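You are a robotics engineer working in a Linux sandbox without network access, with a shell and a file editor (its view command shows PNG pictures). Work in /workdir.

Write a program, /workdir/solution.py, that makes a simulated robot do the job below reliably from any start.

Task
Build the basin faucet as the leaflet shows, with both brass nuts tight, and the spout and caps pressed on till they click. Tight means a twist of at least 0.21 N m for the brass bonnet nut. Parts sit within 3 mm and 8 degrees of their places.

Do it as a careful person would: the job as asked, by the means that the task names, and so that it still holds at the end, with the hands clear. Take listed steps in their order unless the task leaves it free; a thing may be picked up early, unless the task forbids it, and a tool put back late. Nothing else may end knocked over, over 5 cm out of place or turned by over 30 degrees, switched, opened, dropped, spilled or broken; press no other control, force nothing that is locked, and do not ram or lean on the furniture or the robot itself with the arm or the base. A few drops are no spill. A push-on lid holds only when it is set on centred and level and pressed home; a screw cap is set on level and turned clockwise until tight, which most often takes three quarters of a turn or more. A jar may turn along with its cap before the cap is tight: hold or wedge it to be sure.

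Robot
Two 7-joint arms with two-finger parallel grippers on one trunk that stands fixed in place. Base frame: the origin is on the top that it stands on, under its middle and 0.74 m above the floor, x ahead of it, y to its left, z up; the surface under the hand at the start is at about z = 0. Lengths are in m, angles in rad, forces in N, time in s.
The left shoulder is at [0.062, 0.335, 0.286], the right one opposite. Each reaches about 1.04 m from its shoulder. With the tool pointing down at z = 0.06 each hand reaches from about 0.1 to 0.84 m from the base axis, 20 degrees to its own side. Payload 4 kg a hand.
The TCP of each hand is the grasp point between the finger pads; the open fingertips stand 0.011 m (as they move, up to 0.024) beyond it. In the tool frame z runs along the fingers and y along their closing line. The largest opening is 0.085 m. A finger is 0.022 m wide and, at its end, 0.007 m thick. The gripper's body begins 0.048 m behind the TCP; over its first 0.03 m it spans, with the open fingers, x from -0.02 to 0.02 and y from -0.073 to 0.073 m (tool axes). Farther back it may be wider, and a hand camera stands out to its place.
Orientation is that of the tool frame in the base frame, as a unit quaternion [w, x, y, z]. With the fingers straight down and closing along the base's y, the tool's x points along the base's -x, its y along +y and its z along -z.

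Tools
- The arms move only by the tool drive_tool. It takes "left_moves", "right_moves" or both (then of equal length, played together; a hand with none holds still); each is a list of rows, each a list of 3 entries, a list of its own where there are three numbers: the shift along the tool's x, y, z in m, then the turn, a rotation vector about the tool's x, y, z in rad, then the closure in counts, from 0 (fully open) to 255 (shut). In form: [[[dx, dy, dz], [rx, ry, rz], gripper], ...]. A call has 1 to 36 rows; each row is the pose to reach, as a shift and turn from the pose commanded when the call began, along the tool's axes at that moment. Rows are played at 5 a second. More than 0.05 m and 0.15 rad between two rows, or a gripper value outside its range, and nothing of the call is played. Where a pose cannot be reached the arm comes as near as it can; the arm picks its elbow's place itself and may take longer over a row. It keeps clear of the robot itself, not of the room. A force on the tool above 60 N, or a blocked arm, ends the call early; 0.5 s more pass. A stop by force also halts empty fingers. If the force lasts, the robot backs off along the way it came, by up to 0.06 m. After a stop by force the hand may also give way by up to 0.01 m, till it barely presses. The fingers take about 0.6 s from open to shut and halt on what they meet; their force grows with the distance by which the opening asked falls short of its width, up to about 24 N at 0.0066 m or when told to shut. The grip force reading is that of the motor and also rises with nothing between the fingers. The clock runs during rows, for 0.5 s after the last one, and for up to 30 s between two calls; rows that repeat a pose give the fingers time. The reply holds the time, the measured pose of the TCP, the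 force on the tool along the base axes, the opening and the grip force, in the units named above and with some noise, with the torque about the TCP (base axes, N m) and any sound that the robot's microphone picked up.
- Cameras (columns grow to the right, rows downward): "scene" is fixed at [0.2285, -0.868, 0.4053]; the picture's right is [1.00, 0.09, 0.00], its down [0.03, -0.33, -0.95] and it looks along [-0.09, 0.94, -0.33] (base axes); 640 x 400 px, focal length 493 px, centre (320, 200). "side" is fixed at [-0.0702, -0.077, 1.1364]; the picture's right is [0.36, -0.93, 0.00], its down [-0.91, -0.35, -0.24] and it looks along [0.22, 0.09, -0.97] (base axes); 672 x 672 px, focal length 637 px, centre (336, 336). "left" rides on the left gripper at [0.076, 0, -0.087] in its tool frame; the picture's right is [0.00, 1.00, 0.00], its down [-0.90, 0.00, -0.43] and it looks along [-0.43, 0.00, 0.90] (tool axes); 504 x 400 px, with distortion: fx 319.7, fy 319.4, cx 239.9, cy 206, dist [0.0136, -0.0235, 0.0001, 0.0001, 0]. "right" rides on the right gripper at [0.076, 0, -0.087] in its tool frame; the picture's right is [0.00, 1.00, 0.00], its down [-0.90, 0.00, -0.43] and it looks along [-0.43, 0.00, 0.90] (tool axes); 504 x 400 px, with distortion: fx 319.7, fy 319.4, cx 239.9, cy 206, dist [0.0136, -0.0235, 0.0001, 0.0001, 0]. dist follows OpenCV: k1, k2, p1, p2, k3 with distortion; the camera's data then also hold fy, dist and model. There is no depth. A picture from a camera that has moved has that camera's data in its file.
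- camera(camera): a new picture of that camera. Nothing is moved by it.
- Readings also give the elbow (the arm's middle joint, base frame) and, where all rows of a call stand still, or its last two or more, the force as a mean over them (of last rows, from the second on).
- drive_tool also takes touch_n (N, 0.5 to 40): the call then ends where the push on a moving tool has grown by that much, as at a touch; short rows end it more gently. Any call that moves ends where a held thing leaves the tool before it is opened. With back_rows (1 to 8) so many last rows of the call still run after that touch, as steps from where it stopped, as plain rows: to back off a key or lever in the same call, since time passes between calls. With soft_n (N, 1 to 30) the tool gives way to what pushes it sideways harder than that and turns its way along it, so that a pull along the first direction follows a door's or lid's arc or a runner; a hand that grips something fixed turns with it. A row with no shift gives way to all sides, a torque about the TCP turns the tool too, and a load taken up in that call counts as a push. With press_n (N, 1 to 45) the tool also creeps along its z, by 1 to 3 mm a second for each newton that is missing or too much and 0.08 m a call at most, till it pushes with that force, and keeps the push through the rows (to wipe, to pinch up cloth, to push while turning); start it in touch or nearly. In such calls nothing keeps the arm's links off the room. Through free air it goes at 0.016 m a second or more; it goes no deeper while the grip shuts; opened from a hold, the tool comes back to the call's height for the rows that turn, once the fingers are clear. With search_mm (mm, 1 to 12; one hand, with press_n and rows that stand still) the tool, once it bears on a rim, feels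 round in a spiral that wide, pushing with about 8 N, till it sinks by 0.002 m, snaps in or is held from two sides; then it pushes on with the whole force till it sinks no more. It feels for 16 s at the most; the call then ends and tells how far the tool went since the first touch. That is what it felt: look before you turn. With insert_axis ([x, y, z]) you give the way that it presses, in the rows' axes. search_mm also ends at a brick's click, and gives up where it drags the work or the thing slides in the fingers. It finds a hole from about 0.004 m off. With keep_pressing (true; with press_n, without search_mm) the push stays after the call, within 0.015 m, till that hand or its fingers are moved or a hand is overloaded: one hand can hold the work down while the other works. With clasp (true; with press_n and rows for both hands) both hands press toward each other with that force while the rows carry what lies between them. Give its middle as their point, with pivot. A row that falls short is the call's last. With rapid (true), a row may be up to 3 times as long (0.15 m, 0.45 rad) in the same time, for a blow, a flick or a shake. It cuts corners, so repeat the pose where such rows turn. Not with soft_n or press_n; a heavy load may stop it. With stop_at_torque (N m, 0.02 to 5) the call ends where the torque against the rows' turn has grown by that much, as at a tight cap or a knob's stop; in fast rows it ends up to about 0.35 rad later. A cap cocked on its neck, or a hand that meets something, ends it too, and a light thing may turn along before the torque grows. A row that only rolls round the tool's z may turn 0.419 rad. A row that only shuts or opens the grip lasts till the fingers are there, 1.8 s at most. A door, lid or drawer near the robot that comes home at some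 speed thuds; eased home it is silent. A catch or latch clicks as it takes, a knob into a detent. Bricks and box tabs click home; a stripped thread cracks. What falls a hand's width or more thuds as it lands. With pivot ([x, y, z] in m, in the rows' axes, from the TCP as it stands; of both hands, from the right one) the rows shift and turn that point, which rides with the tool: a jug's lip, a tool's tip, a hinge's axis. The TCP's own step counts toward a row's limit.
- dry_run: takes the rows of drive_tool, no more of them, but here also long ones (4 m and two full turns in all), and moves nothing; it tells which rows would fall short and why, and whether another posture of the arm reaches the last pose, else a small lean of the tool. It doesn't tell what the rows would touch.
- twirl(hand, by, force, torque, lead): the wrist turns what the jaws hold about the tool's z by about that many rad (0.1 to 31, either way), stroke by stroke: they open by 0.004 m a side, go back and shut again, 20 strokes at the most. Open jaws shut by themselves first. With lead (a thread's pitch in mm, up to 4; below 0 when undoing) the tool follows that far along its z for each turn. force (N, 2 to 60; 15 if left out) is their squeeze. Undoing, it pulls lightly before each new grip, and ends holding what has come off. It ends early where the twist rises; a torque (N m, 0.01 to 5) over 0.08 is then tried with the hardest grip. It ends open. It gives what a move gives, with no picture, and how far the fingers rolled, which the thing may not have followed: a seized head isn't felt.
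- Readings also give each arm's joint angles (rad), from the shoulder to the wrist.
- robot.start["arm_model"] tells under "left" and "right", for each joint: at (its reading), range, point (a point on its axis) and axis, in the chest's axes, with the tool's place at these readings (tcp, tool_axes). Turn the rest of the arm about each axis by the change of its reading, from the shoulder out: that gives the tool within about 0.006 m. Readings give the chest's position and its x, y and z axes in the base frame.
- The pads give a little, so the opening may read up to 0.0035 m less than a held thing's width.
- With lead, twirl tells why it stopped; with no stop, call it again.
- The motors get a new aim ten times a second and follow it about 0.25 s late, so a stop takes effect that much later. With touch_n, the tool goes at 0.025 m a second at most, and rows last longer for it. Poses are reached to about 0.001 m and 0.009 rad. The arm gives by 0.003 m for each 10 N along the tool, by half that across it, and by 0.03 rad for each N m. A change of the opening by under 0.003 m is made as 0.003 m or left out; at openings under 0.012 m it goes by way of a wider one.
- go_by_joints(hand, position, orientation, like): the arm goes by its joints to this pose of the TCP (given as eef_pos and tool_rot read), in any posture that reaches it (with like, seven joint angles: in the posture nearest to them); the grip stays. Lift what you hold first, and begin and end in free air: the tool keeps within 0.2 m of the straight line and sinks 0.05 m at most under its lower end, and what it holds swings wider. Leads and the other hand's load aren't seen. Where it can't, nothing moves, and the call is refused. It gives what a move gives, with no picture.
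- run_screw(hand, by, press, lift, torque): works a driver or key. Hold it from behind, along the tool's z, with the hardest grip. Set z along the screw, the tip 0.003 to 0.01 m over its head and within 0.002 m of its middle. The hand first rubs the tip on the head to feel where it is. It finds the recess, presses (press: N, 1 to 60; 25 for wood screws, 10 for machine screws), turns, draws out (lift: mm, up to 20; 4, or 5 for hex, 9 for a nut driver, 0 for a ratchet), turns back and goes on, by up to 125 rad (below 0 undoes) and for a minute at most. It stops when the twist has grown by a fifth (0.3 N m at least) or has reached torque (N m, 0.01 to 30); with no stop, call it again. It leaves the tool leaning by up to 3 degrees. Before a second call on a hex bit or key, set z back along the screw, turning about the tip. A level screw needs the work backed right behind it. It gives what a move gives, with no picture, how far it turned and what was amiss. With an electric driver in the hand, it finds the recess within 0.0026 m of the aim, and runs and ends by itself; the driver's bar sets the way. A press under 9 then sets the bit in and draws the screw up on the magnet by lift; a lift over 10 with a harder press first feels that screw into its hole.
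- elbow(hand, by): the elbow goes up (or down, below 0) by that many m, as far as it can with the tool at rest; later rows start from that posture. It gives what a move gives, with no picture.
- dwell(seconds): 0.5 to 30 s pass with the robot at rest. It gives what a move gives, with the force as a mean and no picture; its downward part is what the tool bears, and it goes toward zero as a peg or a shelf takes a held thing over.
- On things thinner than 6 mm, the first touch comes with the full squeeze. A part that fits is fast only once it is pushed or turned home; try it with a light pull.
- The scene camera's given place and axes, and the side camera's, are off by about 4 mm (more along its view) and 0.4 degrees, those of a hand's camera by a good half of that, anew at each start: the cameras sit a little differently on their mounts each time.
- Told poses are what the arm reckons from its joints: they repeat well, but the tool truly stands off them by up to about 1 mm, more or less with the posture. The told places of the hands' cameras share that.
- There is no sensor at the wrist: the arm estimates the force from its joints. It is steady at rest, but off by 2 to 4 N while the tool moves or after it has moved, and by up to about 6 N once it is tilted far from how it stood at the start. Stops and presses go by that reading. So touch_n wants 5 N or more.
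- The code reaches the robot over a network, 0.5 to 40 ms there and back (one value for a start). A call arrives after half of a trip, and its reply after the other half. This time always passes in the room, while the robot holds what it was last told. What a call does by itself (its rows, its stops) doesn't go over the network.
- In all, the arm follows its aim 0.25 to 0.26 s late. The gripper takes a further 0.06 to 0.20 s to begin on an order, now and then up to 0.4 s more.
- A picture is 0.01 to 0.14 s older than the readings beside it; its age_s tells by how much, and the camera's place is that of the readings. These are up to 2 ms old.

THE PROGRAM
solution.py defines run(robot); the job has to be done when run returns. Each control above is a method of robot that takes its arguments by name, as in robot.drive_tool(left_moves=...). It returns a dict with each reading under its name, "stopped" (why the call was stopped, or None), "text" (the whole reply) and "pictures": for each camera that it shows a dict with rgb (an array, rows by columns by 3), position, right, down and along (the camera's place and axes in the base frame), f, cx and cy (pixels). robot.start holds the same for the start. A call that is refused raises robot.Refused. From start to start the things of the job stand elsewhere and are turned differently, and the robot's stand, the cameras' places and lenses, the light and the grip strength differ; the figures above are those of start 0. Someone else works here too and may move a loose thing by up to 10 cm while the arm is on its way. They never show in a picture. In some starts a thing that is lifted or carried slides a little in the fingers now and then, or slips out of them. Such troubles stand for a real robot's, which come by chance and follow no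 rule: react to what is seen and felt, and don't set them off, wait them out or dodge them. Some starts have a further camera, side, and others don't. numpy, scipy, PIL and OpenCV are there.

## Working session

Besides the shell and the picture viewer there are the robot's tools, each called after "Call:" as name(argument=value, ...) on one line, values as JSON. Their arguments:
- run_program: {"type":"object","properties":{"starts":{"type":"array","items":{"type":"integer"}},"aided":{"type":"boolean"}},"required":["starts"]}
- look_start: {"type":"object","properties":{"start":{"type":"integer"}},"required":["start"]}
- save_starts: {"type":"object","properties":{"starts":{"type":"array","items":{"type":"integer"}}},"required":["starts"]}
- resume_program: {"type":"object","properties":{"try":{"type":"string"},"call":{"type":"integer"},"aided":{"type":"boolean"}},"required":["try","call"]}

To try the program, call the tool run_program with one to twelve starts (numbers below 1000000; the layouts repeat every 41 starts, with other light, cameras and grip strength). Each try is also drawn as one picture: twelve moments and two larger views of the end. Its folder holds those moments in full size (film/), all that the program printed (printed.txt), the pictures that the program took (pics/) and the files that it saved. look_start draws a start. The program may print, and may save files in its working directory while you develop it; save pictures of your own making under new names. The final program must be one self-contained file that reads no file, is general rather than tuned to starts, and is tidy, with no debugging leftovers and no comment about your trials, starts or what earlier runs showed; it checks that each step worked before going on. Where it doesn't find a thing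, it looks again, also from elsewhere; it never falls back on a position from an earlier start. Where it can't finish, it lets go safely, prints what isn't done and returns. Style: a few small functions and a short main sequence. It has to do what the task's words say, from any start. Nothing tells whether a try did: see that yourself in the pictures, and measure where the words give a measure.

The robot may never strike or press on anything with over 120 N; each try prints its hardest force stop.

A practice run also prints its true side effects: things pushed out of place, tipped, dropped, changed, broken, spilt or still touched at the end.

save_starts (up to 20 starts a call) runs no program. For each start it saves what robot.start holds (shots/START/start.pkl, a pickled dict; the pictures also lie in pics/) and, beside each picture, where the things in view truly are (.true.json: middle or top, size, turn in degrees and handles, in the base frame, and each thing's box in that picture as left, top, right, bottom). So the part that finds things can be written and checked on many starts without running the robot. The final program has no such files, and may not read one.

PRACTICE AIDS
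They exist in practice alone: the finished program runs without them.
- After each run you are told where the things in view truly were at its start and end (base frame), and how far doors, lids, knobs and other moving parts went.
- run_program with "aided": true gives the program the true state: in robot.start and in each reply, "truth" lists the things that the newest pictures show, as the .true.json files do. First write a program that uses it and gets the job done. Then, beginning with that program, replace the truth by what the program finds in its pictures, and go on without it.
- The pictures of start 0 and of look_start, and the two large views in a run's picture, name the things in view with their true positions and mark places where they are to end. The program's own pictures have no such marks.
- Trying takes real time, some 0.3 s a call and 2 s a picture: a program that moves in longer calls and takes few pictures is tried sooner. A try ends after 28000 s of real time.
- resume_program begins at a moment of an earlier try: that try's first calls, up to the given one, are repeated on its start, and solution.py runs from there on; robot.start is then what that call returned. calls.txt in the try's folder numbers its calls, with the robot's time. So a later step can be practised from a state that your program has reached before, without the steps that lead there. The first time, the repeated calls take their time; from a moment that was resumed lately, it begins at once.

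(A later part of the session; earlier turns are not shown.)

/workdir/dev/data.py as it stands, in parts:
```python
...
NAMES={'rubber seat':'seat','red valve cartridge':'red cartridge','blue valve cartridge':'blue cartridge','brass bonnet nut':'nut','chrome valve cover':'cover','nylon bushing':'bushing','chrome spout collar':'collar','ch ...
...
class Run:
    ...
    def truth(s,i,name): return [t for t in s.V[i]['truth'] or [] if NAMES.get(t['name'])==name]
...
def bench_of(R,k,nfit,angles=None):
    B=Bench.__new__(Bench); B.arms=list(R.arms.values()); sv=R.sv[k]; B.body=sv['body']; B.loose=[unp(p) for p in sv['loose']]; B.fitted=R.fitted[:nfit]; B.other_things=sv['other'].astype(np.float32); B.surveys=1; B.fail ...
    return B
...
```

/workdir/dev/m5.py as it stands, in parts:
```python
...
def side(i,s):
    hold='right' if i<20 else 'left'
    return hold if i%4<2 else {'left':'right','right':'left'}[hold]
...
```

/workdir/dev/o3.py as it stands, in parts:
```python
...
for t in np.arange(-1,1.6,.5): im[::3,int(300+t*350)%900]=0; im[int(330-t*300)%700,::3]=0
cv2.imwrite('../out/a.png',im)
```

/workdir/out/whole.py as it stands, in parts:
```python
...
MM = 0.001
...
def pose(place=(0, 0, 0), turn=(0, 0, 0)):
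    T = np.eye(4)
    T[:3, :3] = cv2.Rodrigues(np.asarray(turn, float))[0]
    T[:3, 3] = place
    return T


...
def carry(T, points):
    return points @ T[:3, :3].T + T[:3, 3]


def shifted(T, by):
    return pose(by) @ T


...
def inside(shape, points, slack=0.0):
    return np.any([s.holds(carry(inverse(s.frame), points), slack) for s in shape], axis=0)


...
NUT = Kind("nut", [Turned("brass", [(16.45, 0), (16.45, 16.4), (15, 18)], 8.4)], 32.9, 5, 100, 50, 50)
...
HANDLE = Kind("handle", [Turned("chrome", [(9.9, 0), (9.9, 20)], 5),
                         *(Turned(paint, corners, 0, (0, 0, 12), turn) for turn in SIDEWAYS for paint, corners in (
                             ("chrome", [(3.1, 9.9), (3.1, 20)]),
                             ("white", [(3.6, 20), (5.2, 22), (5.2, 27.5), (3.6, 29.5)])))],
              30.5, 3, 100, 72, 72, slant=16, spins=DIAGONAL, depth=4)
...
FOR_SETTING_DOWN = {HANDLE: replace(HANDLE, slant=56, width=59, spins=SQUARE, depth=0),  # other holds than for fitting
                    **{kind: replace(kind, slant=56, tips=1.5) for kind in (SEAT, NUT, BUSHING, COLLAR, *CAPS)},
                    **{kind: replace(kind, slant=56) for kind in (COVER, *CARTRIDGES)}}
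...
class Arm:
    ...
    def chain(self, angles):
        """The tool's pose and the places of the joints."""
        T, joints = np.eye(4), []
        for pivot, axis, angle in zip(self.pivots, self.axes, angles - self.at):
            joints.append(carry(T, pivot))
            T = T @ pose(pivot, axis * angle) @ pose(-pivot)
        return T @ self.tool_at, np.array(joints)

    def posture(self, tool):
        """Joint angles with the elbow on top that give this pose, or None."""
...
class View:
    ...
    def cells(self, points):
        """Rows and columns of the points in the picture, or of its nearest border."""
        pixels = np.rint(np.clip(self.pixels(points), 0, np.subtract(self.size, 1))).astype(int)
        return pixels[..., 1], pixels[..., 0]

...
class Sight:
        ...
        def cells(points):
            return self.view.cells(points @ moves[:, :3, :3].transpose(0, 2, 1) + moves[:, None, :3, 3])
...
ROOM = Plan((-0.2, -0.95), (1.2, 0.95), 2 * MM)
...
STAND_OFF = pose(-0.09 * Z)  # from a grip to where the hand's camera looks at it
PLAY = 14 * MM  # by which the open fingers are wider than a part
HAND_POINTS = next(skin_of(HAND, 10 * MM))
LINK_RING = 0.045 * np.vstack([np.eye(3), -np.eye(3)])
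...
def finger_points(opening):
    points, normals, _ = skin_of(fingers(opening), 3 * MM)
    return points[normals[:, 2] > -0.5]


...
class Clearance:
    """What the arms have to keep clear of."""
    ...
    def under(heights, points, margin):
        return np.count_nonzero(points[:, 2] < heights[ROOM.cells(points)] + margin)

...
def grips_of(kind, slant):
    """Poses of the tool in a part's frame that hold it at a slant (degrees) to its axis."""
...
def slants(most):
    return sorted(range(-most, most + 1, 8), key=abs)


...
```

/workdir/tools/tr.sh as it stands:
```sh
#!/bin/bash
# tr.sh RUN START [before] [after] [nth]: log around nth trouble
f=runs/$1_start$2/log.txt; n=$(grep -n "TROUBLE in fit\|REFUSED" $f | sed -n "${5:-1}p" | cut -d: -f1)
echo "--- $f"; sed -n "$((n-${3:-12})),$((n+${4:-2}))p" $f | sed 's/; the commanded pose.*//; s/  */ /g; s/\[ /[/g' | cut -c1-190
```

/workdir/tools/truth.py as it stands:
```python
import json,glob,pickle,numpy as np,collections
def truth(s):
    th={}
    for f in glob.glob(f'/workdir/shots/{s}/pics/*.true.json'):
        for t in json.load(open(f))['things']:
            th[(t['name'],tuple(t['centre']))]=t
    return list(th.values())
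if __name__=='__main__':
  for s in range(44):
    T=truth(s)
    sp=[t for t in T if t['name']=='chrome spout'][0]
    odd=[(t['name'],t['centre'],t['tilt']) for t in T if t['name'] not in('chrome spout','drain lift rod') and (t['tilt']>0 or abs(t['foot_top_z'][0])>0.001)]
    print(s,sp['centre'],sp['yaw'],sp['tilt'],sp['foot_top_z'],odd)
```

```bash
cd /workdir && tools/tr.sh 022 114 10 1 1; tools/tr.sh 022 114 14 1 2;  grep -n "survey=" -A18 runs/022_start114/log.txt | grep "nut\|survey" | sed 's/  */ /g' | cut -c1-150 | head -12; grep -n "=====\|TROUBLE in fit\|choose_way" runs/022_start114/log.txt | sed 's/  */ /g' | cut -c1-140 | sed -n 8,40p
```

```text
--- runs/022_start114/log.txt
 259 451.9 let_go 
 260 452.8 . drive l 1 [0. -0. 0.] -> [304.5 -19.2 98. ] F [-0.6 1.4 1.4] o 19.9 
 261 453.8 . drive l 2 [0. -0. 0.] -> [304.5 -19.2 98. ] F [-0.7 1.4 1.3] o 19.9 
 262 455.1 . drive l 4 [0. -0. -30.] -> [304.1 -19.2 128.6] F [0.4 0.5 0.9] o 19.9 
 263 456.2 . drive l 3 [0. 0. -60.] -> [304.4 -18.8 188.4] F [0.3 0.4 -1.4] o 19.9 
 265 457.3 check= v51 [0.45 0.74 0.54] true-est [-0.22 -1.48 0.2 ] yaw 90.0/-90 tilt 0/0 cpu 0.2
 265 457.3 fit =========== 4 nut (0, -80)
 265 457.3 take 
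 265 457.3 TROUBLE in choose_way the nut can't be reached
 265 457.3 TROUBLE in take the nut can't be reached
 265 457.3 TROUBLE in fit the nut can't be reached
 265 457.3 free_hands 
--- runs/022_start114/log.txt
 cover [315.86 311.77 0. ] 0.62 true-est [0.14 -0.77 0. ] yaw -137.0/0 tilt 0/0
 cover [311.65 419.61 0. ] 0.66 true-est [0.35 -0.61 0. ] yaw 175.0/0 tilt 0/0
 bushing [205.36 -24.54 0. ] 0.53 true-est [-0.36 -0.46 0. ] yaw 27.0/0 tilt 0/0
 collar [218.6 -298.99 0. ] 0.72 true-est [-0.6 -1.01 0. ] yaw -112.0/0 tilt 0/0
 spout [561.02 -272.34 17.89] 0.57 true-est [-3.06 -3.25 0.14] yaw -78.0/-78 tilt 90/93
 handle [164.81 -154.57 0. ] 0.39 true-est [0.19 -0.43 0. ] yaw -92.0/-2 tilt 0/0
 handle [315.24 -143.88 0. ] 0.50 true-est [-0.24 -0.12 0. ] yaw -79.0/11 tilt 0/0
 red cap [465.17 12.77 0. ] 0.76 true-est [-0.17 -0.77 0.5 ] yaw 155.0/0 tilt 0/0
 blue cap [202.81 50.78 0. ] 0.73 true-est [-0.81 -0.78 0.5 ] yaw -173.0/0 tilt 0/0
 rod [445.85 234.75 5. ] 0.29 true-est [2.15 -0.75 0.5 ] yaw -84.0/96 tilt 2/0 cpu 28.8
 324 539.6 fit =========== 4 nut (0, -80)
 324 539.6 take 
 324 539.6 TROUBLE in choose_way the nut can't be reached
 324 539.6 TROUBLE in take the nut can't be reached
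 324 539.6 TROUBLE in fit the nut can't be reached
 324 539.6 free_hands 
49: 89 164.9 survey= body [305.16 60.48 -0.19] yaw -180.0 
56- nut [228.57 436.12 0. ] 0.82 true-est [ 0.43 -0.12 -0. ] yaw -82.0/0 tilt 0/0
57- nut [155.48 322.42 0. ] 0.83 true-est [ 0.52 -0.42 -0. ] yaw 100.0/0 tilt 0/0
280: 324 539.6 survey= body [305.16 60.48 -0.19] yaw -180.0 
283- nut [155.78 322.77 0. ] 0.83 true-est [ 0.22 -0.77 -0. ] yaw 100.0/0 tilt 0/0
284- nut [228.65 436.91 0. ] 0.81 true-est [ 0.35 -0.91 -0. ] yaw -82.0/0 tilt 0/0
295- 324 539.6 fit =========== 4 nut (0, -80)
297- 324 539.6 TROUBLE in choose_way the nut can't be reached
298- 324 539.6 TROUBLE in take the nut can't be reached
334: 384 643.3 survey= body [305.16 60.48 -0.19] yaw -180.0 
337- nut [156.58 322.39 0. ] 0.86 true-est [-0.58 -0.39 -0. ] yaw 100.0/0 tilt 0/0
338- nut [229.04 436.66 0. ] 0.83 true-est [-0.04 -0.66 -0. ] yaw -82.0/0 tilt 0/0
205: 226 400.5 choose_way= left slant 0 goal [305.21 -19.52 37.8 ] cpu 0.1
242: 265 457.3 fit =========== 4 nut (0, -80)
244: 265 457.3 TROUBLE in choose_way the nut can't be reached
246: 265 457.3 TROUBLE in fit the nut can't be reached
295: 324 539.6 fit =========== 4 nut (0, -80)
297: 324 539.6 TROUBLE in choose_way the nut can't be reached
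299: 324 539.6 TROUBLE in fit the nut can't be reached
349: 384 643.3 fit =========== 4 nut (0, -80)
351: 384 643.3 TROUBLE in choose_way the nut can't be reached
353: 384 643.3 TROUBLE in fit the nut can't be reached
403: 444 746.0 fit =========== 4 nut (0, -80)
405: 444 746.0 TROUBLE in choose_way the nut can't be reached
407: 444 746.0 TROUBLE in fit the nut can't be reached
457: 504 836.9 fit =========== 4 nut (0, -80)
459: 504 836.9 choose_way= left slant 16 goal [305.12 140.48 49.82] cpu 0.4
523: 570 1047.0 fit =========== 5 nut (0, 80)
525: 570 1047.0 TROUBLE in choose_way the nut can't be reached
527: 570 1047.0 TROUBLE in fit the nut can't be reached
577: 631 1132.3 fit =========== 5 nut (0, 80)
579: 631 1132.3 TROUBLE in choose_way the nut can't be reached
581: 631 1132.3 TROUBLE in fit the nut can't be reached
630: 691 1234.2 fit =========== 5 nut (0, 80)
632: 691 1234.2 TROUBLE in choose_way the nut can't be reached
634: 691 1234.2 TROUBLE in fit the nut can't be reached
683: 751 1335.3 fit =========== 5 nut (0, 80)
685: 751 1335.3 TROUBLE in choose_way the nut can't be reached
687: 751 1335.3 TROUBLE in fit the nut can't be reached
736: 811 1439.0 fit =========== 5 nut (0, 80)
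738: 811 1439.0 TROUBLE in choose_way the nut can't be reached
740: 811 1439.0 TROUBLE in fit the nut can't be reached
```

```bash
cd /workdir && tools/tr.sh 022 121 8 1 1; tools/tr.sh 022 121 12 1 2; tools/tr.sh 022 121 12 1 3; tools/tr.sh 022 118 14 1 1; tools/tr.sh 022 118 14 1 2
```

```text
--- runs/022_start121/log.txt
 391 835.8 grasp 
 392 837.1 . drive r 2 [-1.19 -0.48 55.56] -> [144.9 102.1 70.6] F [-0.8 -1.1 -0.6] o 56.3 
 393 839.2 . drive r 8 [0. 0. 35.] {'touch_n': 8} -> [144.7 101.1 35.6] F [-1.1 0. 0.8] o 56.3 
 394 840.6 . drive r 1 [0. 0. 0.] -> [144.9 101. 35.5] F [-1.3 -0.3 1.2] o 40.9 
 395 841.5 . drive r 2 [0. 0. 0.] -> [144.8 101. 35.5] F [-1.3 -0.3 1.2] o 40.9 
 397 842.5 feel_load= v71 [0.6 -0.06 37.01] [-2.32 -0.06] true-est [0.32 2.2 1.53] yaw -61.0/-0 tilt 0/2 cpu 0.3
 398 844.2 . drive r 5 [0. 0. -40.] -> [144.1 101.6 75.8] F [-0.1 0.4 -0.8] o 0.0 STOP: stopped in row 5 (right hand): the held thing left the tool
 398 844.2 TROUBLE in take the cover slipped
 398 844.2 TROUBLE in fit the cover slipped
 398 844.2 free_hands 
--- runs/022_start121/log.txt
 633 1186.1 . drive l 4 [0.4 -0.48 -40. ] -> [323. -268.2 67.1] F [1.6 -1.2 -2.4] o 30.1 
 633 1186.1 hand_over 
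 634 1189.5 . go_by l -> [460.7 -15.2 364.8] F [1. -3.1 -5.1] o 29.5 miss 0.6 dq 0.01
 636 1190.6 feel_load= v117 [-35.07 0.21 8.91] [56.17 -0.4 ] true-est [-1.71 -1.67 3.73] yaw -84.0/-180 tilt 49/56 cpu 0.4
 637 1194.5 . go_by r -> [462.2 -137. 426.8] F [3.6 0.7 -0.4] o 38.3 miss 0.8 dq 0.03
 638 1195.4 . drive r 1 [0. -0. 0.] -> [461.7 -136.9 426.4] F [3.9 0.6 -0.7] o 44.5 
 639 1196.3 . drive r 2 [0. -0. 0.] -> [461.7 -136.9 426.4] F [3.9 0.5 -0.7] o 44.5 
 641 1197.4 grasp 
 642 1198.5 . drive r 2 [0.27 -0.28 54.9 ] -> [461.1 -90.4 396.6] F [1.2 1. -0.5] o 44.5 
 643 1200.0 . drive r 8 [0. -0. 35.] {'touch_n': 8} -> [460.7 -79.7 389.4] F [2.6 1.3 -0.8] o 44.5 STOP: stopped in row 5 (right hand): the force on the tool changed by as much as was asked
 643 1200.0 TROUBLE in grasp the right hand stopped short
 643 1200.0 TROUBLE in hand_over the right hand stopped short
 643 1200.0 TROUBLE in fit the right hand stopped short
 643 1200.0 free_hands 
--- runs/022_start121/log.txt
 rack [395.1 97.19 0. ] 0.48 notruth
 stand [375.17 -417.69 0. ] 0.48 notruth
 spout [341.26 -238.13 8.81] 0.49 true-est [-3.01 -1.08 5.49] yaw -29.0/151 tilt 90/92
 handle [215.45 -411.21 0. ] 0.48 true-est [0.55 1.21 0. ] yaw -145.0/35 tilt 0/0
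 handle [51.8 -433.24 0. ] 0.37 true-est [0.2 1.24 0. ] yaw -95.0/-5 tilt 0/0
 red cap [314.8 -476.27 0. ] 0.76 true-est [-0.8 0.27 0.5 ] yaw -5.0/0 tilt 0/0
 blue cap [550.4 -367.04 0. ] 0.67 true-est [-0.4 0.04 0.5 ] yaw 100.0/0 tilt 0/0
 rod [391.09 95.53 5. ] 0.24 true-est [1.91 -0.53 0.5 ] yaw -67.0/113 tilt 2/0 cpu 24.2
 719 1292.0 fit =========== 10 spout (0, 0)
 719 1292.0 take 
 719 1292.0 TROUBLE in choose_way the spout can't be reached
 719 1292.0 TROUBLE in take the spout can't be reached
 719 1292.0 TROUBLE in fit the spout can't be reached
 719 1292.0 free_hands 
--- runs/022_start118/log.txt
 340 561.5 . drive r 2 [-0. -0. 0.] -> [305.1 90.3 77.1] F [0.5 -0.3 0.9] o 32.7 
 342 562.5 feel_load= v66 [-0.25 -0.02 26.12] [0.2 0.19] true-est [-0.08 -0.11 -0.98] yaw -156.0/46 tilt 0/0 cpu 0.3
 343 627.1 . twirl r {'force': 20, 'lead': 1.5, 'by': 30, 'torque': 0.3} -> [305.1 90.1 72.3] F [0.2 -0.8 0.1] o 50.2 16.232 6 [12. -12. -2.]
 344 655.1 . twirl r {'force': 20, 'lead': 1.5, 'by': 30, 'torque': 0.3} -> [304.9 90.1 71.8] F [-0.2 -0.8 -1.2] o 49.0 STOP: the twist at the wrist rose to the torque asked for 2.985 3 [29.
 345 666.8 . twirl r {'force': 20, 'lead': 1.5, 'by': 1, 'torque': 0.4} -> [304.9 90.1 71.7] F [-0.2 -0.5 0.3] o 48.3 STOP: the twist at the wrist rose to the torque asked for 0.017 2 [19. -
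 345 666.8 let_go 
 346 667.7 . drive r 1 [0. 0. 0.] -> [304.9 90.1 71.6] F [-0.2 -0.5 0.3] o 60.4 
 347 668.6 . drive r 2 [0. 0. 0.] -> [304.9 90.1 71.6] F [-0.2 -0.5 0.4] o 60.4 
 348 670.0 . drive r 4 [0. 0. -30.] -> [304.4 90. 102.3] F [-0.6 -1.1 -0.5] o 60.4 
 349 670.9 . drive r 2 [0. 0. -60.] -> [304.2 89.1 162.3] F [1.1 -0.2 -0.6] o 60.4 
 349 670.9 fit =========== 5 nut (0, 80)
 349 670.9 take 
 349 670.9 choose_way= right slant 0 goal [304.32 -69.9 49.66] cpu 0.1
 349 670.9 TROUBLE in take the right arm has no free way
 349 670.9 TROUBLE in fit the right arm has no free way
 349 670.9 free_hands 
--- runs/022_start118/log.txt
 411 749.4 choose_way= right slant 0 goal [304.32 -69.9 49.66] cpu 0.1
 412 773.3 . go_by r -> [204.8 303.4 117.6] F [0.3 -0.4 0.3] o 20.1 miss 0.7 dq 0.01
 413 774.4 . drive r 1 [0. -0. 0.] -> [205. 303.4 117.9] F [0.3 -0.5 0.5] o 47.1 
 414 775.4 . drive r 2 [0. -0. 0.] -> [205. 303.4 117.9] F [0.3 -0.5 0.5] o 47.1 
 416 776.5 sighted nut [205.31 303.7 0. ] 0.45
 416 776.5 review= v81 [205.31 303.7 0. ] true-est [0.69 0.3 -0. ] yaw -99.0/0 tilt 0/0 cpu 0.0
 416 776.5 grasp 
 417 777.5 . drive r 2 [0.71 0.28 55. ] -> [205.3 304.3 63.1] F [0.8 -0.1 0.5] o 46.7 
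 418 779.7 . drive r 8 [0. 0. 35.] {'touch_n': 8} -> [205.7 303.3 27.8] F [0.3 -0.1 0.8] o 46.7 
 419 780.8 . drive r 1 [0. 0. 0.] -> [205.7 303.4 28. ] F [0.2 -0.3 0.9] o 32.7 
 420 781.8 . drive r 2 [0. 0. 0.] -> [205.7 303.4 28. ] F [0.3 -0.2 0.9] o 32.7 
 422 782.8 feel_load= v82 [-0.11 0. 28. ] [0.11 0.04] true-est [0.33 -0.34 -0. ] yaw -98.0/-0 tilt 0/0 cpu 0.2
 423 784.6 . drive r 5 [0. 0. -40.] -> [205.5 303.5 67.6] F [-0.3 0.2 0.1] o 0.0 STOP: stopped in row 5 (right hand): the held thing left the tool
 423 784.6 TROUBLE in take the nut slipped
 423 784.6 TROUBLE in fit the nut slipped
 423 784.6 free_hands 
```

```bash
cd /workdir/dev && cat >> data.py <<'E'
import collections
def why(B,part,kind,T=None,sl=None):
    C=Clearance(B,part); T=part.pose if T is None else T
    for arm in B.arms:
        for slant in sl or sorted(slants(kind.slant)):
            c=collections.Counter()
            for g in grips_of(kind,slant):
                tool=T@g
                if not(abs(tool[2,1])<.14 and tool[2,2]<0): continue
                if C.under(C.near,carry(tool,finger_points(kind.width*MM+PLAY)),-MM): c['fingers']+=1; continue
                r='ok'
                for n,t in zip('gsu',(tool,tool@STAND_OFF,shifted(tool,.1*Z))):
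                    a=arm.posture(t)
                    if a is None: r='ik'+n; break
                    tl,j=arm.chain(a); P=carry(tl,HAND_POINTS); links=(np.linspace(j[3],j[5],9)[:,None]+LINK_RING).reshape(-1,3)
                    if C.under(C.far,P,8*MM): r='hand'+n; break
                    if C.under(C.far,links,8*MM): r='link'+n; break
                    if inside(C.columns,P).any(): r='col'+n; break
                c[r]+=1
            print(arm.side[0],slant,dict(c))
def hmap(B,name='a',marks=()):
    h=Clearance(B).near; im=cv2.applyColorMap(np.uint8(np.clip(h/0.3,0,1)**.5*255),cv2.COLORMAP_TURBO)
    for m in marks: cv2.circle(im,tuple(int(x[0]) for x in ROOM.cells(m[None])[::-1]),14,(255,255,255),1)
    cv2.imwrite(f'/workdir/out/{name}.png',im[::-1,::-1])
E
cat > u3.py <<'E'
from data import *
R=Run('022_start114'); B=bench_of(R,1,4)
for p in B.loose:
    if p.kind is NUT: print(p.pose[:3,3]); why(B,p,FOR_SETTING_DOWN[NUT],sl=[-56,-40,-24,0,24,40,56])
hmap(B,marks=[p.pose[:3,3] for p in B.loose if p.kind is NUT])
E
python u3.py
```

```text
[0.156 0.323 0.   ]
l -56 {'fingers': 12, 'handg': 12}
l -40 {'fingers': 14, 'colu': 4, 'handg': 6}
l -24 {'ikg': 11, 'fingers': 13}
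l 0 {'ikg': 12, 'fingers': 12}
l 24 {'ikg': 11, 'fingers': 13}
l 40 {'ikg': 10, 'fingers': 14}
l 56 {'ikg': 12, 'fingers': 12}
r -56 {'fingers': 12, 'ikg': 7, 'handg': 5}
r -40 {'fingers': 14, 'colu': 4, 'handg': 2, 'ikg': 4}
r -24 {'handg': 4, 'fingers': 13, 'cols': 2, 'colu': 2, 'ikg': 3}
r 0 {'handg': 12, 'fingers': 12}
r 24 {'handg': 8, 'ikg': 3, 'fingers': 13}
r 40 {'iks': 1, 'ikg': 4, 'fingers': 14, 'colu': 5}
r 56 {'ikg': 6, 'fingers': 12, 'handg': 6}
[0.229 0.437 0.   ]
l -56 {'ikg': 8, 'fingers': 8, 'handg': 8}
l -40 {'ikg': 9, 'fingers': 3, 'handg': 5, 'ok': 4, 'hands': 3}
l -24 {'ikg': 13, 'ok': 11}
l 0 {'ikg': 24}
l 24 {'ikg': 20, 'ok': 4}
l 40 {'ikg': 20, 'fingers': 3, 'ok': 1}
l 56 {'fingers': 8, 'ikg': 14, 'handg': 2}
r -56 {'ikg': 11, 'handg': 5, 'fingers': 8}
r -40 {'ikg': 14, 'handg': 6, 'ok': 1, 'fingers': 3}
r -24 {'ikg': 17, 'handg': 3, 'ok': 3, 'iku': 1}
r 0 {'ikg': 24}
r 24 {'ikg': 16, 'handg': 2, 'linkg': 1, 'colg': 1, 'ok': 3, 'iku': 1}
r 40 {'ikg': 14, 'fingers': 3, 'handg': 5, 'colg': 1, 'ok': 1}
r 56 {'fingers': 8, 'ikg': 10, 'handg': 6}
```

View /workdir/out/a.png

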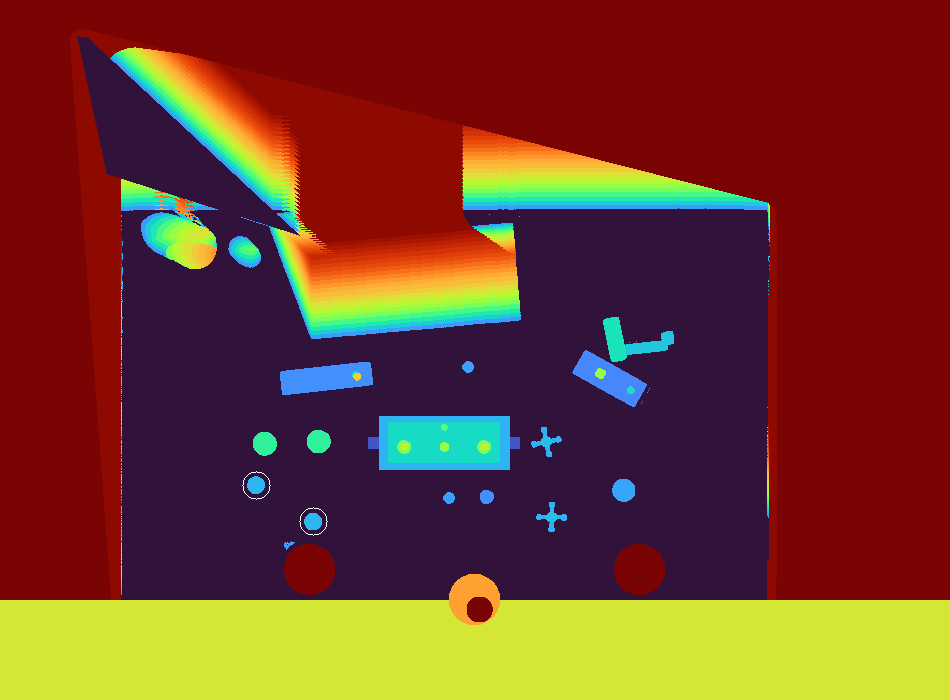

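```bash
cd /workdir/dev && cat > u3.py <<'E'
from data import *
R=Run('022_start121'); print(len(R.sv)); B=bench_of(R,-1,11)
for p in B.loose:
    if p.kind is HANDLE: print(p.pose[:3,3],p.mark); why(B,p,FOR_SETTING_DOWN[HANDLE],sl=[-56,-40,-24,0,24,40,56]);why(B,p,HANDLE,sl=[-56,-40,-24,0,24,40,56])
hmap(B,marks=[p.pose[:3,3] for p in B.loose if p.kind is HANDLE])
E
python u3.py | grep -v "^[lr] .*{'ikg': 4}"; grep -n "=====\|TROUBLE in fit\|choose_way=\|spout \[" ../runs/022_start121/log.txt | sed 's/  */ /g' | cut -c1-150 | sed -n '/= 10 spout/,$p' | head -20
```

```text
8
[ 0.05  -0.433  0.   ] 0.34439940523063434
l -56 {'fingers': 4}
l -40 {'fingers': 4}
l -24 {'fingers': 4}
l 0 {'fingers': 4}
l 24 {'fingers': 4}
l 40 {'fingers': 4}
l 56 {'fingers': 4}
r -56 {'fingers': 4}
r -40 {'fingers': 4}
r -24 {'fingers': 4}
r 0 {'fingers': 4}
r 24 {'fingers': 4}
r 40 {'fingers': 4}
r 56 {'fingers': 4}
l -56 {}
l -40 {}
l -24 {'fingers': 3, 'ikg': 1}
l 0 {'ikg': 2, 'fingers': 2}
l 24 {'fingers': 3, 'ikg': 1}
l 40 {}
l 56 {}
r -56 {}
r -40 {}
r -24 {'fingers': 3, 'ikg': 1}
r 0 {'ikg': 2, 'fingers': 2}
r 24 {'fingers': 3, 'ikg': 1}
r 40 {}
r 56 {}
589: 617 1160.8 fit =========== 10 spout (0, 0)
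591: 617 1160.8 choose_way= left slant 90 goal [460. 0. 330.] THEN right slant 0 goal [254.95 -89.8 47.9 ] cpu 1.0
597: 626 1177.7 sighted spout [ 340.87 -237.51 12.93] 0.54
617: 643 1200.0 TROUBLE in fit the right hand stopped short
673: spout [ 341.26 -238.13 8.81] 0.49 true-est [-3.01 -1.08 5.49] yaw -29.0/151 tilt 90/92
679: 719 1292.0 fit =========== 10 spout (0, 0)
683: 719 1292.0 TROUBLE in fit the spout can't be reached
721: spout [ 341.23 -237.55 13.48] 0.45 true-est [-3.29 -0.92 4. ] yaw -29.0/151 tilt 90/93
727: 779 1384.7 fit =========== 10 spout (0, 0)
729: 779 1384.7 choose_way= left slant 90 goal [360. 0. 330.] THEN right slant 0 goal [254.95 -89.8 47.9 ] cpu 0.7
737: 790 1422.8 sighted spout [ 341.33 -236.25 12.82] 0.54
784: 836 1491.3 fit =========== 11 handle (0, -80)
786: 836 1491.3 choose_way= left slant 16 goal [255. -9.81 71.93] cpu 0.2
827: 879 1558.1 fit =========== 12 handle (0, 80)
831: 879 1558.1 TROUBLE in fit the handle can't be reached
874: 940 1628.7 fit =========== 12 handle (0, 80)
878: 940 1628.7 TROUBLE in fit the handle can't be reached
920:1000 1718.6 fit =========== 12 handle (0, 80)
924:1000 1718.6 TROUBLE in fit the handle can't be reached
966:1060 1803.7 fit =========== 12 handle (0, 80)
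```

View /workdir/out/a.png

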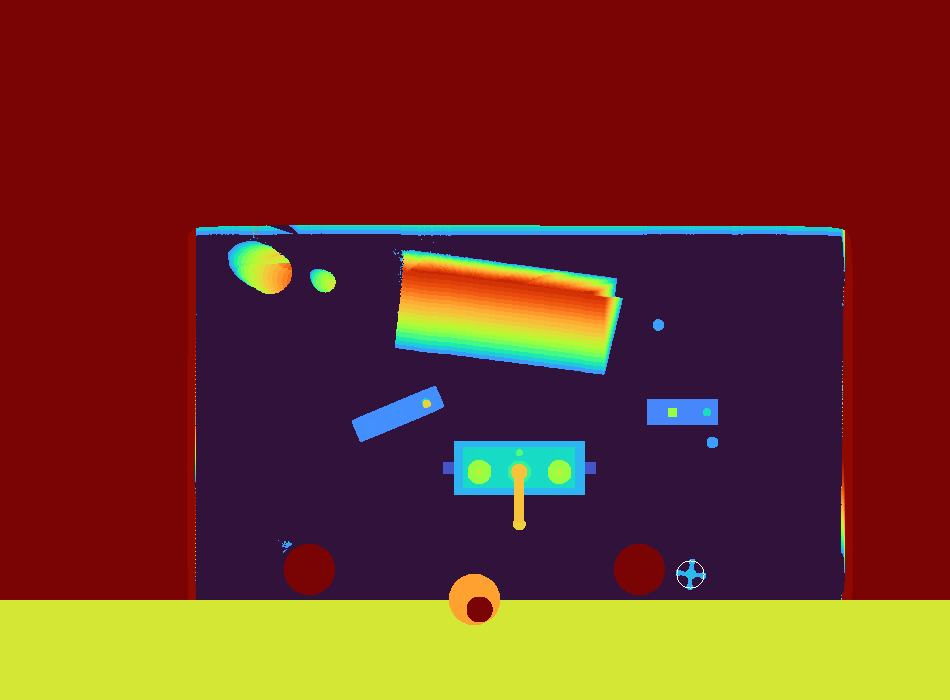

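```bash
cd /workdir/dev && cat > u4.py <<'E'
from data import *
im=np.full((700,950,3),255,np.uint8)
def px(p): return (int(475-p[1]*500),int(600-p[0]*500))
for s in(1,-1): cv2.circle(im,px((.062,s*.335)),25,(0,0,0),1); cv2.circle(im,px((.062,s*.335)),75,(200,200,200),1)
cv2.circle(im,px((0,0)),25,(0,0,0),1); cv2.line(im,px((0,-1)),px((0,1)),(200,200,200))
close=[]
for L in range(41):
    ts=[t for t in truth(L)]
    if len([t for t in ts if t['name'] in NAMES])!=16: print(L,'seen',len(ts))
    for t in ts:
        if t['name'] not in NAMES: continue
        c=t['centre']; n=NAMES[t['name']]
        cv2.putText(im,n.split()[-1][:2],px(c),0,.3,{'se':(0,0,0),'ca':(0,0,255),'nu':(0,140,200),'co':(150,0,0),'ha':(0,150,0)}.get(n.split()[-1][:2],(150,0,150)))
        d=min(np.hypot(c[0]-.062,abs(c[1])-.335),np.hypot(c[0],c[1])+.02)
        if d<.15 or c[0]<.04: close.append((round(d,3),L,n,tuple(c[:2].round(3).tolist())))
        if t['tilt']>3 and n!='spout': print('tilted',L,n,t['tilt'])
cv2.imwrite('../out/a.png',im)
for c in sorted(close): print(*c,end=' | ')
E
python u4.py
```

```text
Traceback (most recent call last):
  File "/workdir/dev/u4.py", line 15, in <module>
    if d<.15 or c[0]<.04: close.append((round(d,3),L,n,tuple(c[:2].round(3).tolist())))
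                                                             ^^^^^^^^^^^
AttributeError: 'list' object has no attribute 'round'. Did you mean: 'count'?
```

View /workdir/out/a.png

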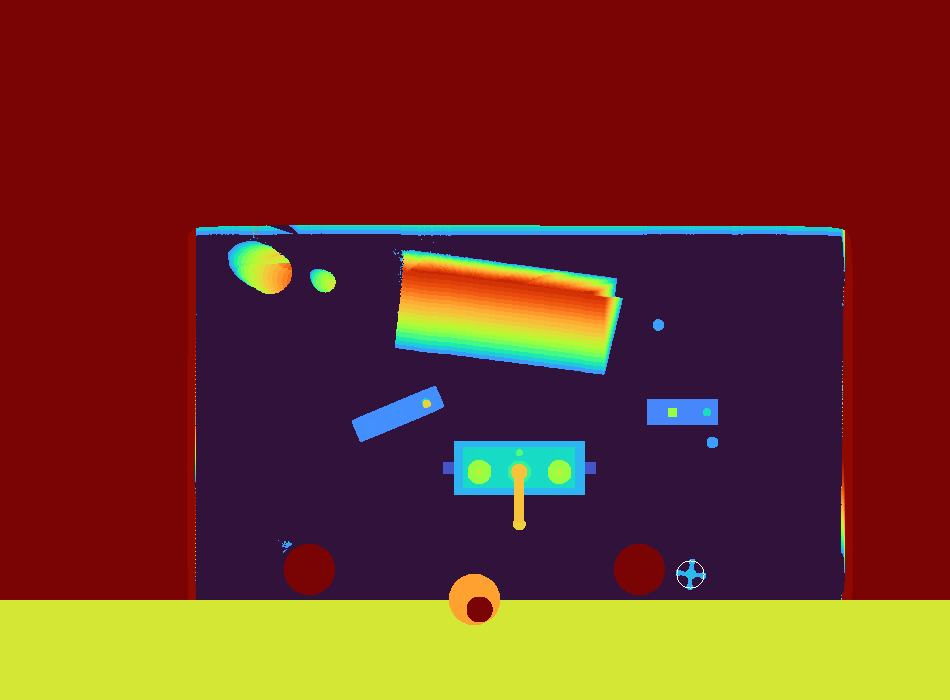

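```bash
cd /workdir/dev && sed -i "s/c=t\['centre'\]; n=/c=np.array(t['centre']); n=/" u4.py && python u4.py
```

```text
tilted 14 blue cartridge 103
20 seen 16
25 seen 16
26 seen 16
0.088 10 nut (0.1, 0.414) | 0.091 29 cover (0.152, 0.345) | 0.095 6 bushing (0.071, -0.24) | 0.095 32 nut (0.156, 0.322) | 0.098 9 bushing (0.068, -0.237) | 0.098 39 handle (0.052, -0.432) | 0.099 29 collar (0.031, -0.241) | 0.099 33 cover (0.161, 0.344) | 0.105 8 nut (0.12, 0.422) | 0.105 11 collar (0.152, -0.281) | 0.107 12 collar (0.168, -0.349) | 0.112 31 seat (0.174, 0.343) | 0.114 15 red cap (0.172, -0.305) | 0.115 7 red cap (0.145, -0.255) | 0.119 7 seat (0.171, 0.288) | 0.12 13 handle (0.129, 0.236) | 0.12 33 red cap (0.143, 0.247) | 0.12 34 seat (0.178, 0.367) | 0.12 38 cover (0.174, 0.378) | 0.122 38 nut (0.077, 0.456) | 0.123 29 handle (0.09, -0.455) | 0.124 15 cover (0.116, 0.223) | 0.124 17 handle (0.079, -0.212) | 0.124 19 cover (0.11, 0.221) | 0.125 23 red cartridge (0.041, 0.212) | 0.125 26 red cartridge (0.115, 0.448) | 0.128 29 nut (0.098, -0.045) | 0.13 19 blue cartridge (0.11, 0.006) | 0.131 0 handle (0.095, -0.208) | 0.131 37 seat (0.188, 0.301) | 0.132 2 red cartridge (0.186, 0.29) | 0.132 31 nut (0.069, 0.203) | 0.133 24 nut (0.178, 0.401) | 0.134 5 handle (0.179, -0.401) | 0.134 23 seat (0.192, 0.301) | 0.134 29 blue cartridge (0.066, 0.093) | 0.134 34 nut (0.181, 0.273) | 0.135 37 collar (0.084, -0.079) | 0.136 6 cover (0.111, 0.033) | 0.137 18 seat (0.199, 0.339) | 0.137 40 handle (-0.01, -0.451) | 0.137 40 nut (0.09, -0.074) | 0.138 1 cover (0.106, 0.204) | 0.139 4 bushing (0.196, -0.372) | 0.141 20 nut (0.202, 0.323) | 0.141 34 collar (0.203, -0.33) | 0.142 0 red cartridge (0.184, 0.407) | 0.144 18 red cap (0.153, -0.224) | 0.144 27 bushing (0.031, 0.12) | 0.144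 28 cover (0.084, 0.091) | 0.144 36 nut (0.117, 0.202) | 0.145 2 collar (0.124, -0.012) | 0.146 19 red cap (0.196, -0.277) | 0.147 20 cover (0.166, 0.439) | 0.147 36 nut (0.206, 0.304) | 0.148 17 nut (0.091, 0.19) | 0.149 11 seat (0.187, 0.253) | 0.149 40 spout (0.203, -0.287) | 0.15 8 seat (0.176, 0.238) | 0.166 40 cover (-0.002, 0.182) | 0.171 14 handle (0.03, -0.148) | 
```

View /workdir/out/a.png

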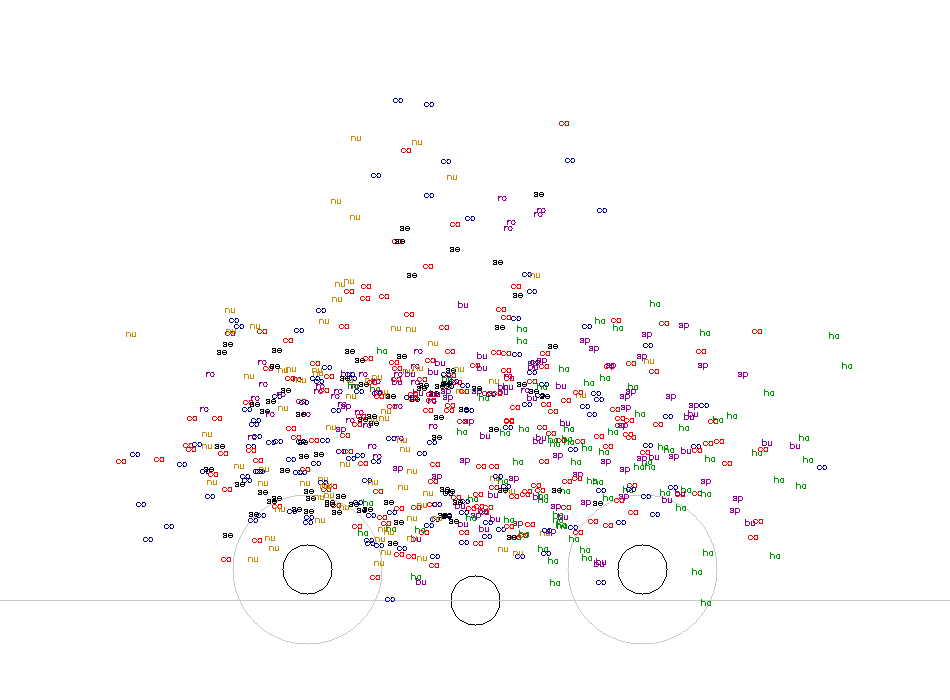

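```bash
cd /workdir && tools/tr.sh 022 113 10 0 1; tools/tr.sh 022 113 12 0 2; tools/tr.sh 022 113 16 0 3; tools/tr.sh 022 113 16 0 4; tools/tr.sh 022 118 17 0 3;  grep -n "^      nut\|survey=" runs/022_start118/log.txt | sed 's/  */ /g' | cut -c1-130 | tail -9
```

```text
--- runs/022_start113/log.txt
 503 1026.8 sighted bushing [367.41 -423.51 -0.02] 0.83
 503 1026.8 review= v89 v90 [367.41 -423.51 -0.02] true-est [0.59 -0.49 0.02] yaw -121.0/0 tilt 0/0 cpu 0.1
 503 1026.8 grasp 
 504 1028.0 . drive r 2 [-0.84 -0.05 55.02] -> [367.3 -423.5 61.3] F [-0.8 1.1 2.1] o 39.6 
 505 1030.1 . drive r 8 [-0. 0. 35.] {'touch_n': 8} -> [366.7 -423.6 27.1] F [-1.1 1.1 0.3] o 39.6 
 506 1031.2 . drive r 1 [-0. 0. 0.] -> [366.8 -423.6 27.1] F [-0.5 2.9 0.7] o 0.0 
 507 1032.1 . drive r 2 [-0. 0. 0.] -> [366.7 -423.5 27.1] F [-0.6 2.8 0.7] o 0.0 
 509 1033.2 TROUBLE in feel_load the fingers don't hold the bushing
 509 1033.2 TROUBLE in grasp the fingers don't hold the bushing
 509 1033.2 TROUBLE in take the fingers don't hold the bushing
 509 1033.2 TROUBLE in fit the fingers don't hold the bushing
--- runs/022_start113/log.txt
 616 1199.5 . drive l 14 [0. 0. 0.] -> [434.2 53.4 115.5] F [0.4 1.2 0.2] o 58.0 
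 619 1203.9 . drive l 14 [0. 0. 0.] -> [433.8 53.4 115.4] F [0.5 -0.1 -0.5] o 58.0 
 621 1204.9 sighted collar [434.6 53.51 0.25] 0.81
 621 1204.9 review= v113 v114 [434.6 53.51 0.25] true-est [-0.6 -0.51 -0.25] yaw -151.0/0 tilt 0/0 cpu 0.2
 621 1204.9 grasp 
 622 1206.3 . drive l 2 [-0.63 -0.2 54.75] -> [434.2 53.8 59.7] F [0.7 -0.3 -0.2] o 58.0 
 623 1208.4 . drive l 8 [-0. 0. 35.] {'touch_n': 8} -> [434. 53.6 24.3] F [-0.4 -0.8 -0.7] o 58.0 
 624 1209.8 . drive l 1 [-0. 0. 0.] -> [434.6 53.7 25.7] F [-0.7 -0.1 -0.6] o 44.0 
 625 1210.7 . drive l 2 [-0. 0. 0.] -> [434.6 53.7 25.7] F [-0.5 -0.1 -0.5] o 44.0 
 627 1211.7 feel_load= v115 [0.05 0. 25.45] [0.11 0.03] true-est [-0.41 0.34 -0.25] yaw -151.0/0 tilt 0/0 cpu 0.3
 628 1213.6 . drive l 4 [-0. 0. -40.] -> [434.9 53.5 64.9] F [1. -0.3 0.3] o 11.6 STOP: stopped in row 4 (left hand): the held thing left the tool
 628 1213.6 TROUBLE in take the collar slipped
 628 1213.6 TROUBLE in fit the collar slipped
--- runs/022_start113/log.txt
 946 1655.2 . drive l 14 [-0. 0. 0.] -> [412.4 283.7 215.9] F [-0.6 0. 0.8] o 28.4 
 949 1659.7 . drive l 14 [-0. 0. 0.] -> [412.7 284.3 216.4] F [-1. -0.2 -1.3] o 28.4 
 951 1660.7 sighted rod [412.44 284.45 5.3 ] 0.45
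 951 1660.7 review= v176 v177 [412.44 284.45 5.3 ] true-est [1.56 -0.45 0.2 ] yaw -91.0/89 tilt 2/0 cpu 0.1
 951 1660.7 grasp 
 952 1662.0 . drive l 2 [0.5 0.17 54.7 ] -> [412.5 284.6 161.4] F [-0.4 0.1 1.4] o 28.4 
 953 1664.1 . drive l 8 [0. 0. 35.] {'touch_n': 8} -> [412.3 284.2 126.4] F [0.9 0.3 0.7] o 28.4 
 954 1665.1 . drive l 1 [0. 0. 0.] -> [412.6 284.2 126.5] F [1.5 0.2 1. ] o 14.0 
 955 1666.0 . drive l 2 [0. 0. 0.] -> [412.6 284.2 126.5] F [1.8 0.3 0.9] o 14.0 
 957 1667.0 feel_load= v178 [0.08 0. 121.2 ] [0.08 0.08] true-est [1.22 -0.45 0.2 ] yaw -91.0/89 tilt 2/0 cpu 0.3
 958 1668.8 . drive l 5 [0. 0. -40.] -> [412.5 284.3 167. ] F [1.2 0.1 -0.8] o 14.0 
 958 1668.8 set_on 
 958 1668.8 line_up 
 959 1671.0 . go_by l -> [381.4 122.9 202.6] F [0.9 -2.2 -0.6] o 0.0 miss 75.2 dq 0.20 STOP: stopped (left hand): the held thing left the tool
 959 1671.0 TROUBLE in line_up the rod slipped
 959 1671.0 TROUBLE in set_on the rod slipped
 959 1671.0 TROUBLE in fit the rod slipped
--- runs/022_start113/log.txt
1027 1764.3 . go_by l -> [638.2 160.9 488.4] F [0.5 -0.2 -0.7] o 19.6 miss 0.3 dq 0.04
1028 1766.7 . go_by l -> [444.8 156.5 116.8] F [1.6 -0.7 1.5] o 19.6 miss 0.6 dq 0.03
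1029 1767.4 . drive l 1 [-0. 0. 0.] -> [445.2 156.5 117. ] F [1.7 -0.6 1.6] o 19.6 
1030 1768.3 . drive l 2 [-0. 0. 0.] -> [445.1 156.5 117. ] F [1.7 -0.8 1.5] o 19.6 
1031 1771.7 . drive l 14 [-0. 0. 0.] -> [445.9 157.1 116.9] F [0.5 -1.1 -0.1] o 19.6 
1034 1776.1 . drive l 14 [0. 0. 0.] -> [445.5 156.8 116.2] F [0.5 -1.1 -1.3] o 19.6 
1036 1777.1 sighted rod [393.88 156.82 6.53] 0.35
1036 1777.1 review= v194 v195 [393.88 156.82 6.53] true-est [1.52 -0.44 -3.57] yaw 73.0/75 tilt 87/88 cpu 0.2
1036 1777.1 grasp 
1037 1778.3 . drive l 2 [-4.61 6.47 53.43] -> [436.1 145.5 64.4] F [0.3 -0.1 -0.1] o 19.6 
1038 1780.4 . drive l 8 [-0. 0. 35.] {'touch_n': 8} -> [437.4 145.5 29.4] F [-0.4 -0.1 -0.6] o 19.6 
1039 1781.5 . drive l 1 [-0. 0. 0.] -> [437.7 145.4 30.4] F [0.1 0.2 2.8] o 0.0 
1040 1782.5 . drive l 2 [-0. 0. 0.] -> [437.7 145.4 30.4] F [0.2 0.4 3. ] o 0.0 
1042 1783.5 TROUBLE in feel_load the fingers don't hold the rod
1042 1783.5 TROUBLE in grasp the fingers don't hold the rod
1042 1783.5 TROUBLE in take the fingers don't hold the rod
1042 1783.5 TROUBLE in fit the fingers don't hold the rod
--- runs/022_start118/log.txt
 491 870.4 take 
 491 870.4 choose_way= right slant 0 goal [304.32 -69.9 49.66] cpu 0.1
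 492 889.7 . go_by r -> [218.3 285.4 117.4] F [-0.1 -0.5 -0.2] o 20.1 miss 0.9 dq 0.03
 493 890.9 . drive r 1 [-0. 0. 0.] -> [218.5 285.3 118.2] F [-0.1 -0.4 -0.5] o 46.7 
 494 891.8 . drive r 2 [-0. 0. 0.] -> [218.5 285.3 118.1] F [0. -0.4 -0.4] o 46.7 
 495 894.0 . drive r 8 [-0. 0. 0.] -> [218.8 285.4 117.9] F [0.7 -1.2 0.8] o 46.7 
 498 897.3 . drive r 8 [0. 0. 0.] -> [218.4 285.7 117.9] F [-0.4 -1.1 -0.2] o 46.7 
 500 898.3 sighted nut [221.01 280.42 -0.03] 0.28
 500 898.3 review= v98 v99 [221.01 280.42 -0.03] true-est [-0.01 3.58 8.03] yaw -138.0/0 tilt 90/0 cpu 0.1
 500 898.3 grasp 
 501 899.5 . drive r 2 [-0.39 5.32 55.03] -> [221.4 280.4 63.5] F [0.2 -0.2 1.2] o 46.7 
 502 901.7 . drive r 8 [0. 0. 35.] {'touch_n': 8} -> [220.7 280.1 27.8] F [1.2 -1.1 1.4] o 46.7 
 503 902.8 . drive r 1 [0. 0. 0.] -> [220.8 280. 28.1] F [1.3 -1.2 1.5] o 17.9 
 504 903.8 . drive r 2 [0. 0. 0.] -> [220.8 280. 28.1] F [1.3 -1.2 1.6] o 17.9 
 506 904.8 TROUBLE in feel_load the fingers don't hold the nut
 506 904.8 TROUBLE in grasp the fingers don't hold the nut
 506 904.8 TROUBLE in take the fingers don't hold the nut
 506 904.8 TROUBLE in fit the fingers don't hold the nut
58: nut [116.14 201.94 0. ] 0.85 true-est [ 0.86 0.06 -0. ] yaw 159.0/0 tilt 0/0
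364: 411 749.4 survey= body [304.31 10.13 -0.29] yaw -180.0 
367: nut [204.61 303.39 0. ] 0.86 true-est [ 1.39 0.61 -0. ] yaw -99.0/0 tilt 0/0
439: 491 870.4 survey= body [304.31 10.13 -0.29] yaw -180.0 
442: nut [218.69 285.23 0. ] 0.45 true-est [ 2.31 -1.23 8. ] yaw -138.0/0 tilt 90/0
512: 571 984.4 survey= body [304.31 10.13 -0.29] yaw -180.0 
515: nut [217.94 282.16 0. ] 0.41 true-est [ 4.06 -1.16 7. ] yaw -150.0/0 tilt 90/0
585: 649 1107.3 survey= body [304.31 10.13 -0.29] yaw -180.0 
588: nut [220.65 289.05 0. ] 0.47 true-est [ 5.35 -2.05 7. ] yaw -118.0/0 tilt 90/0
```

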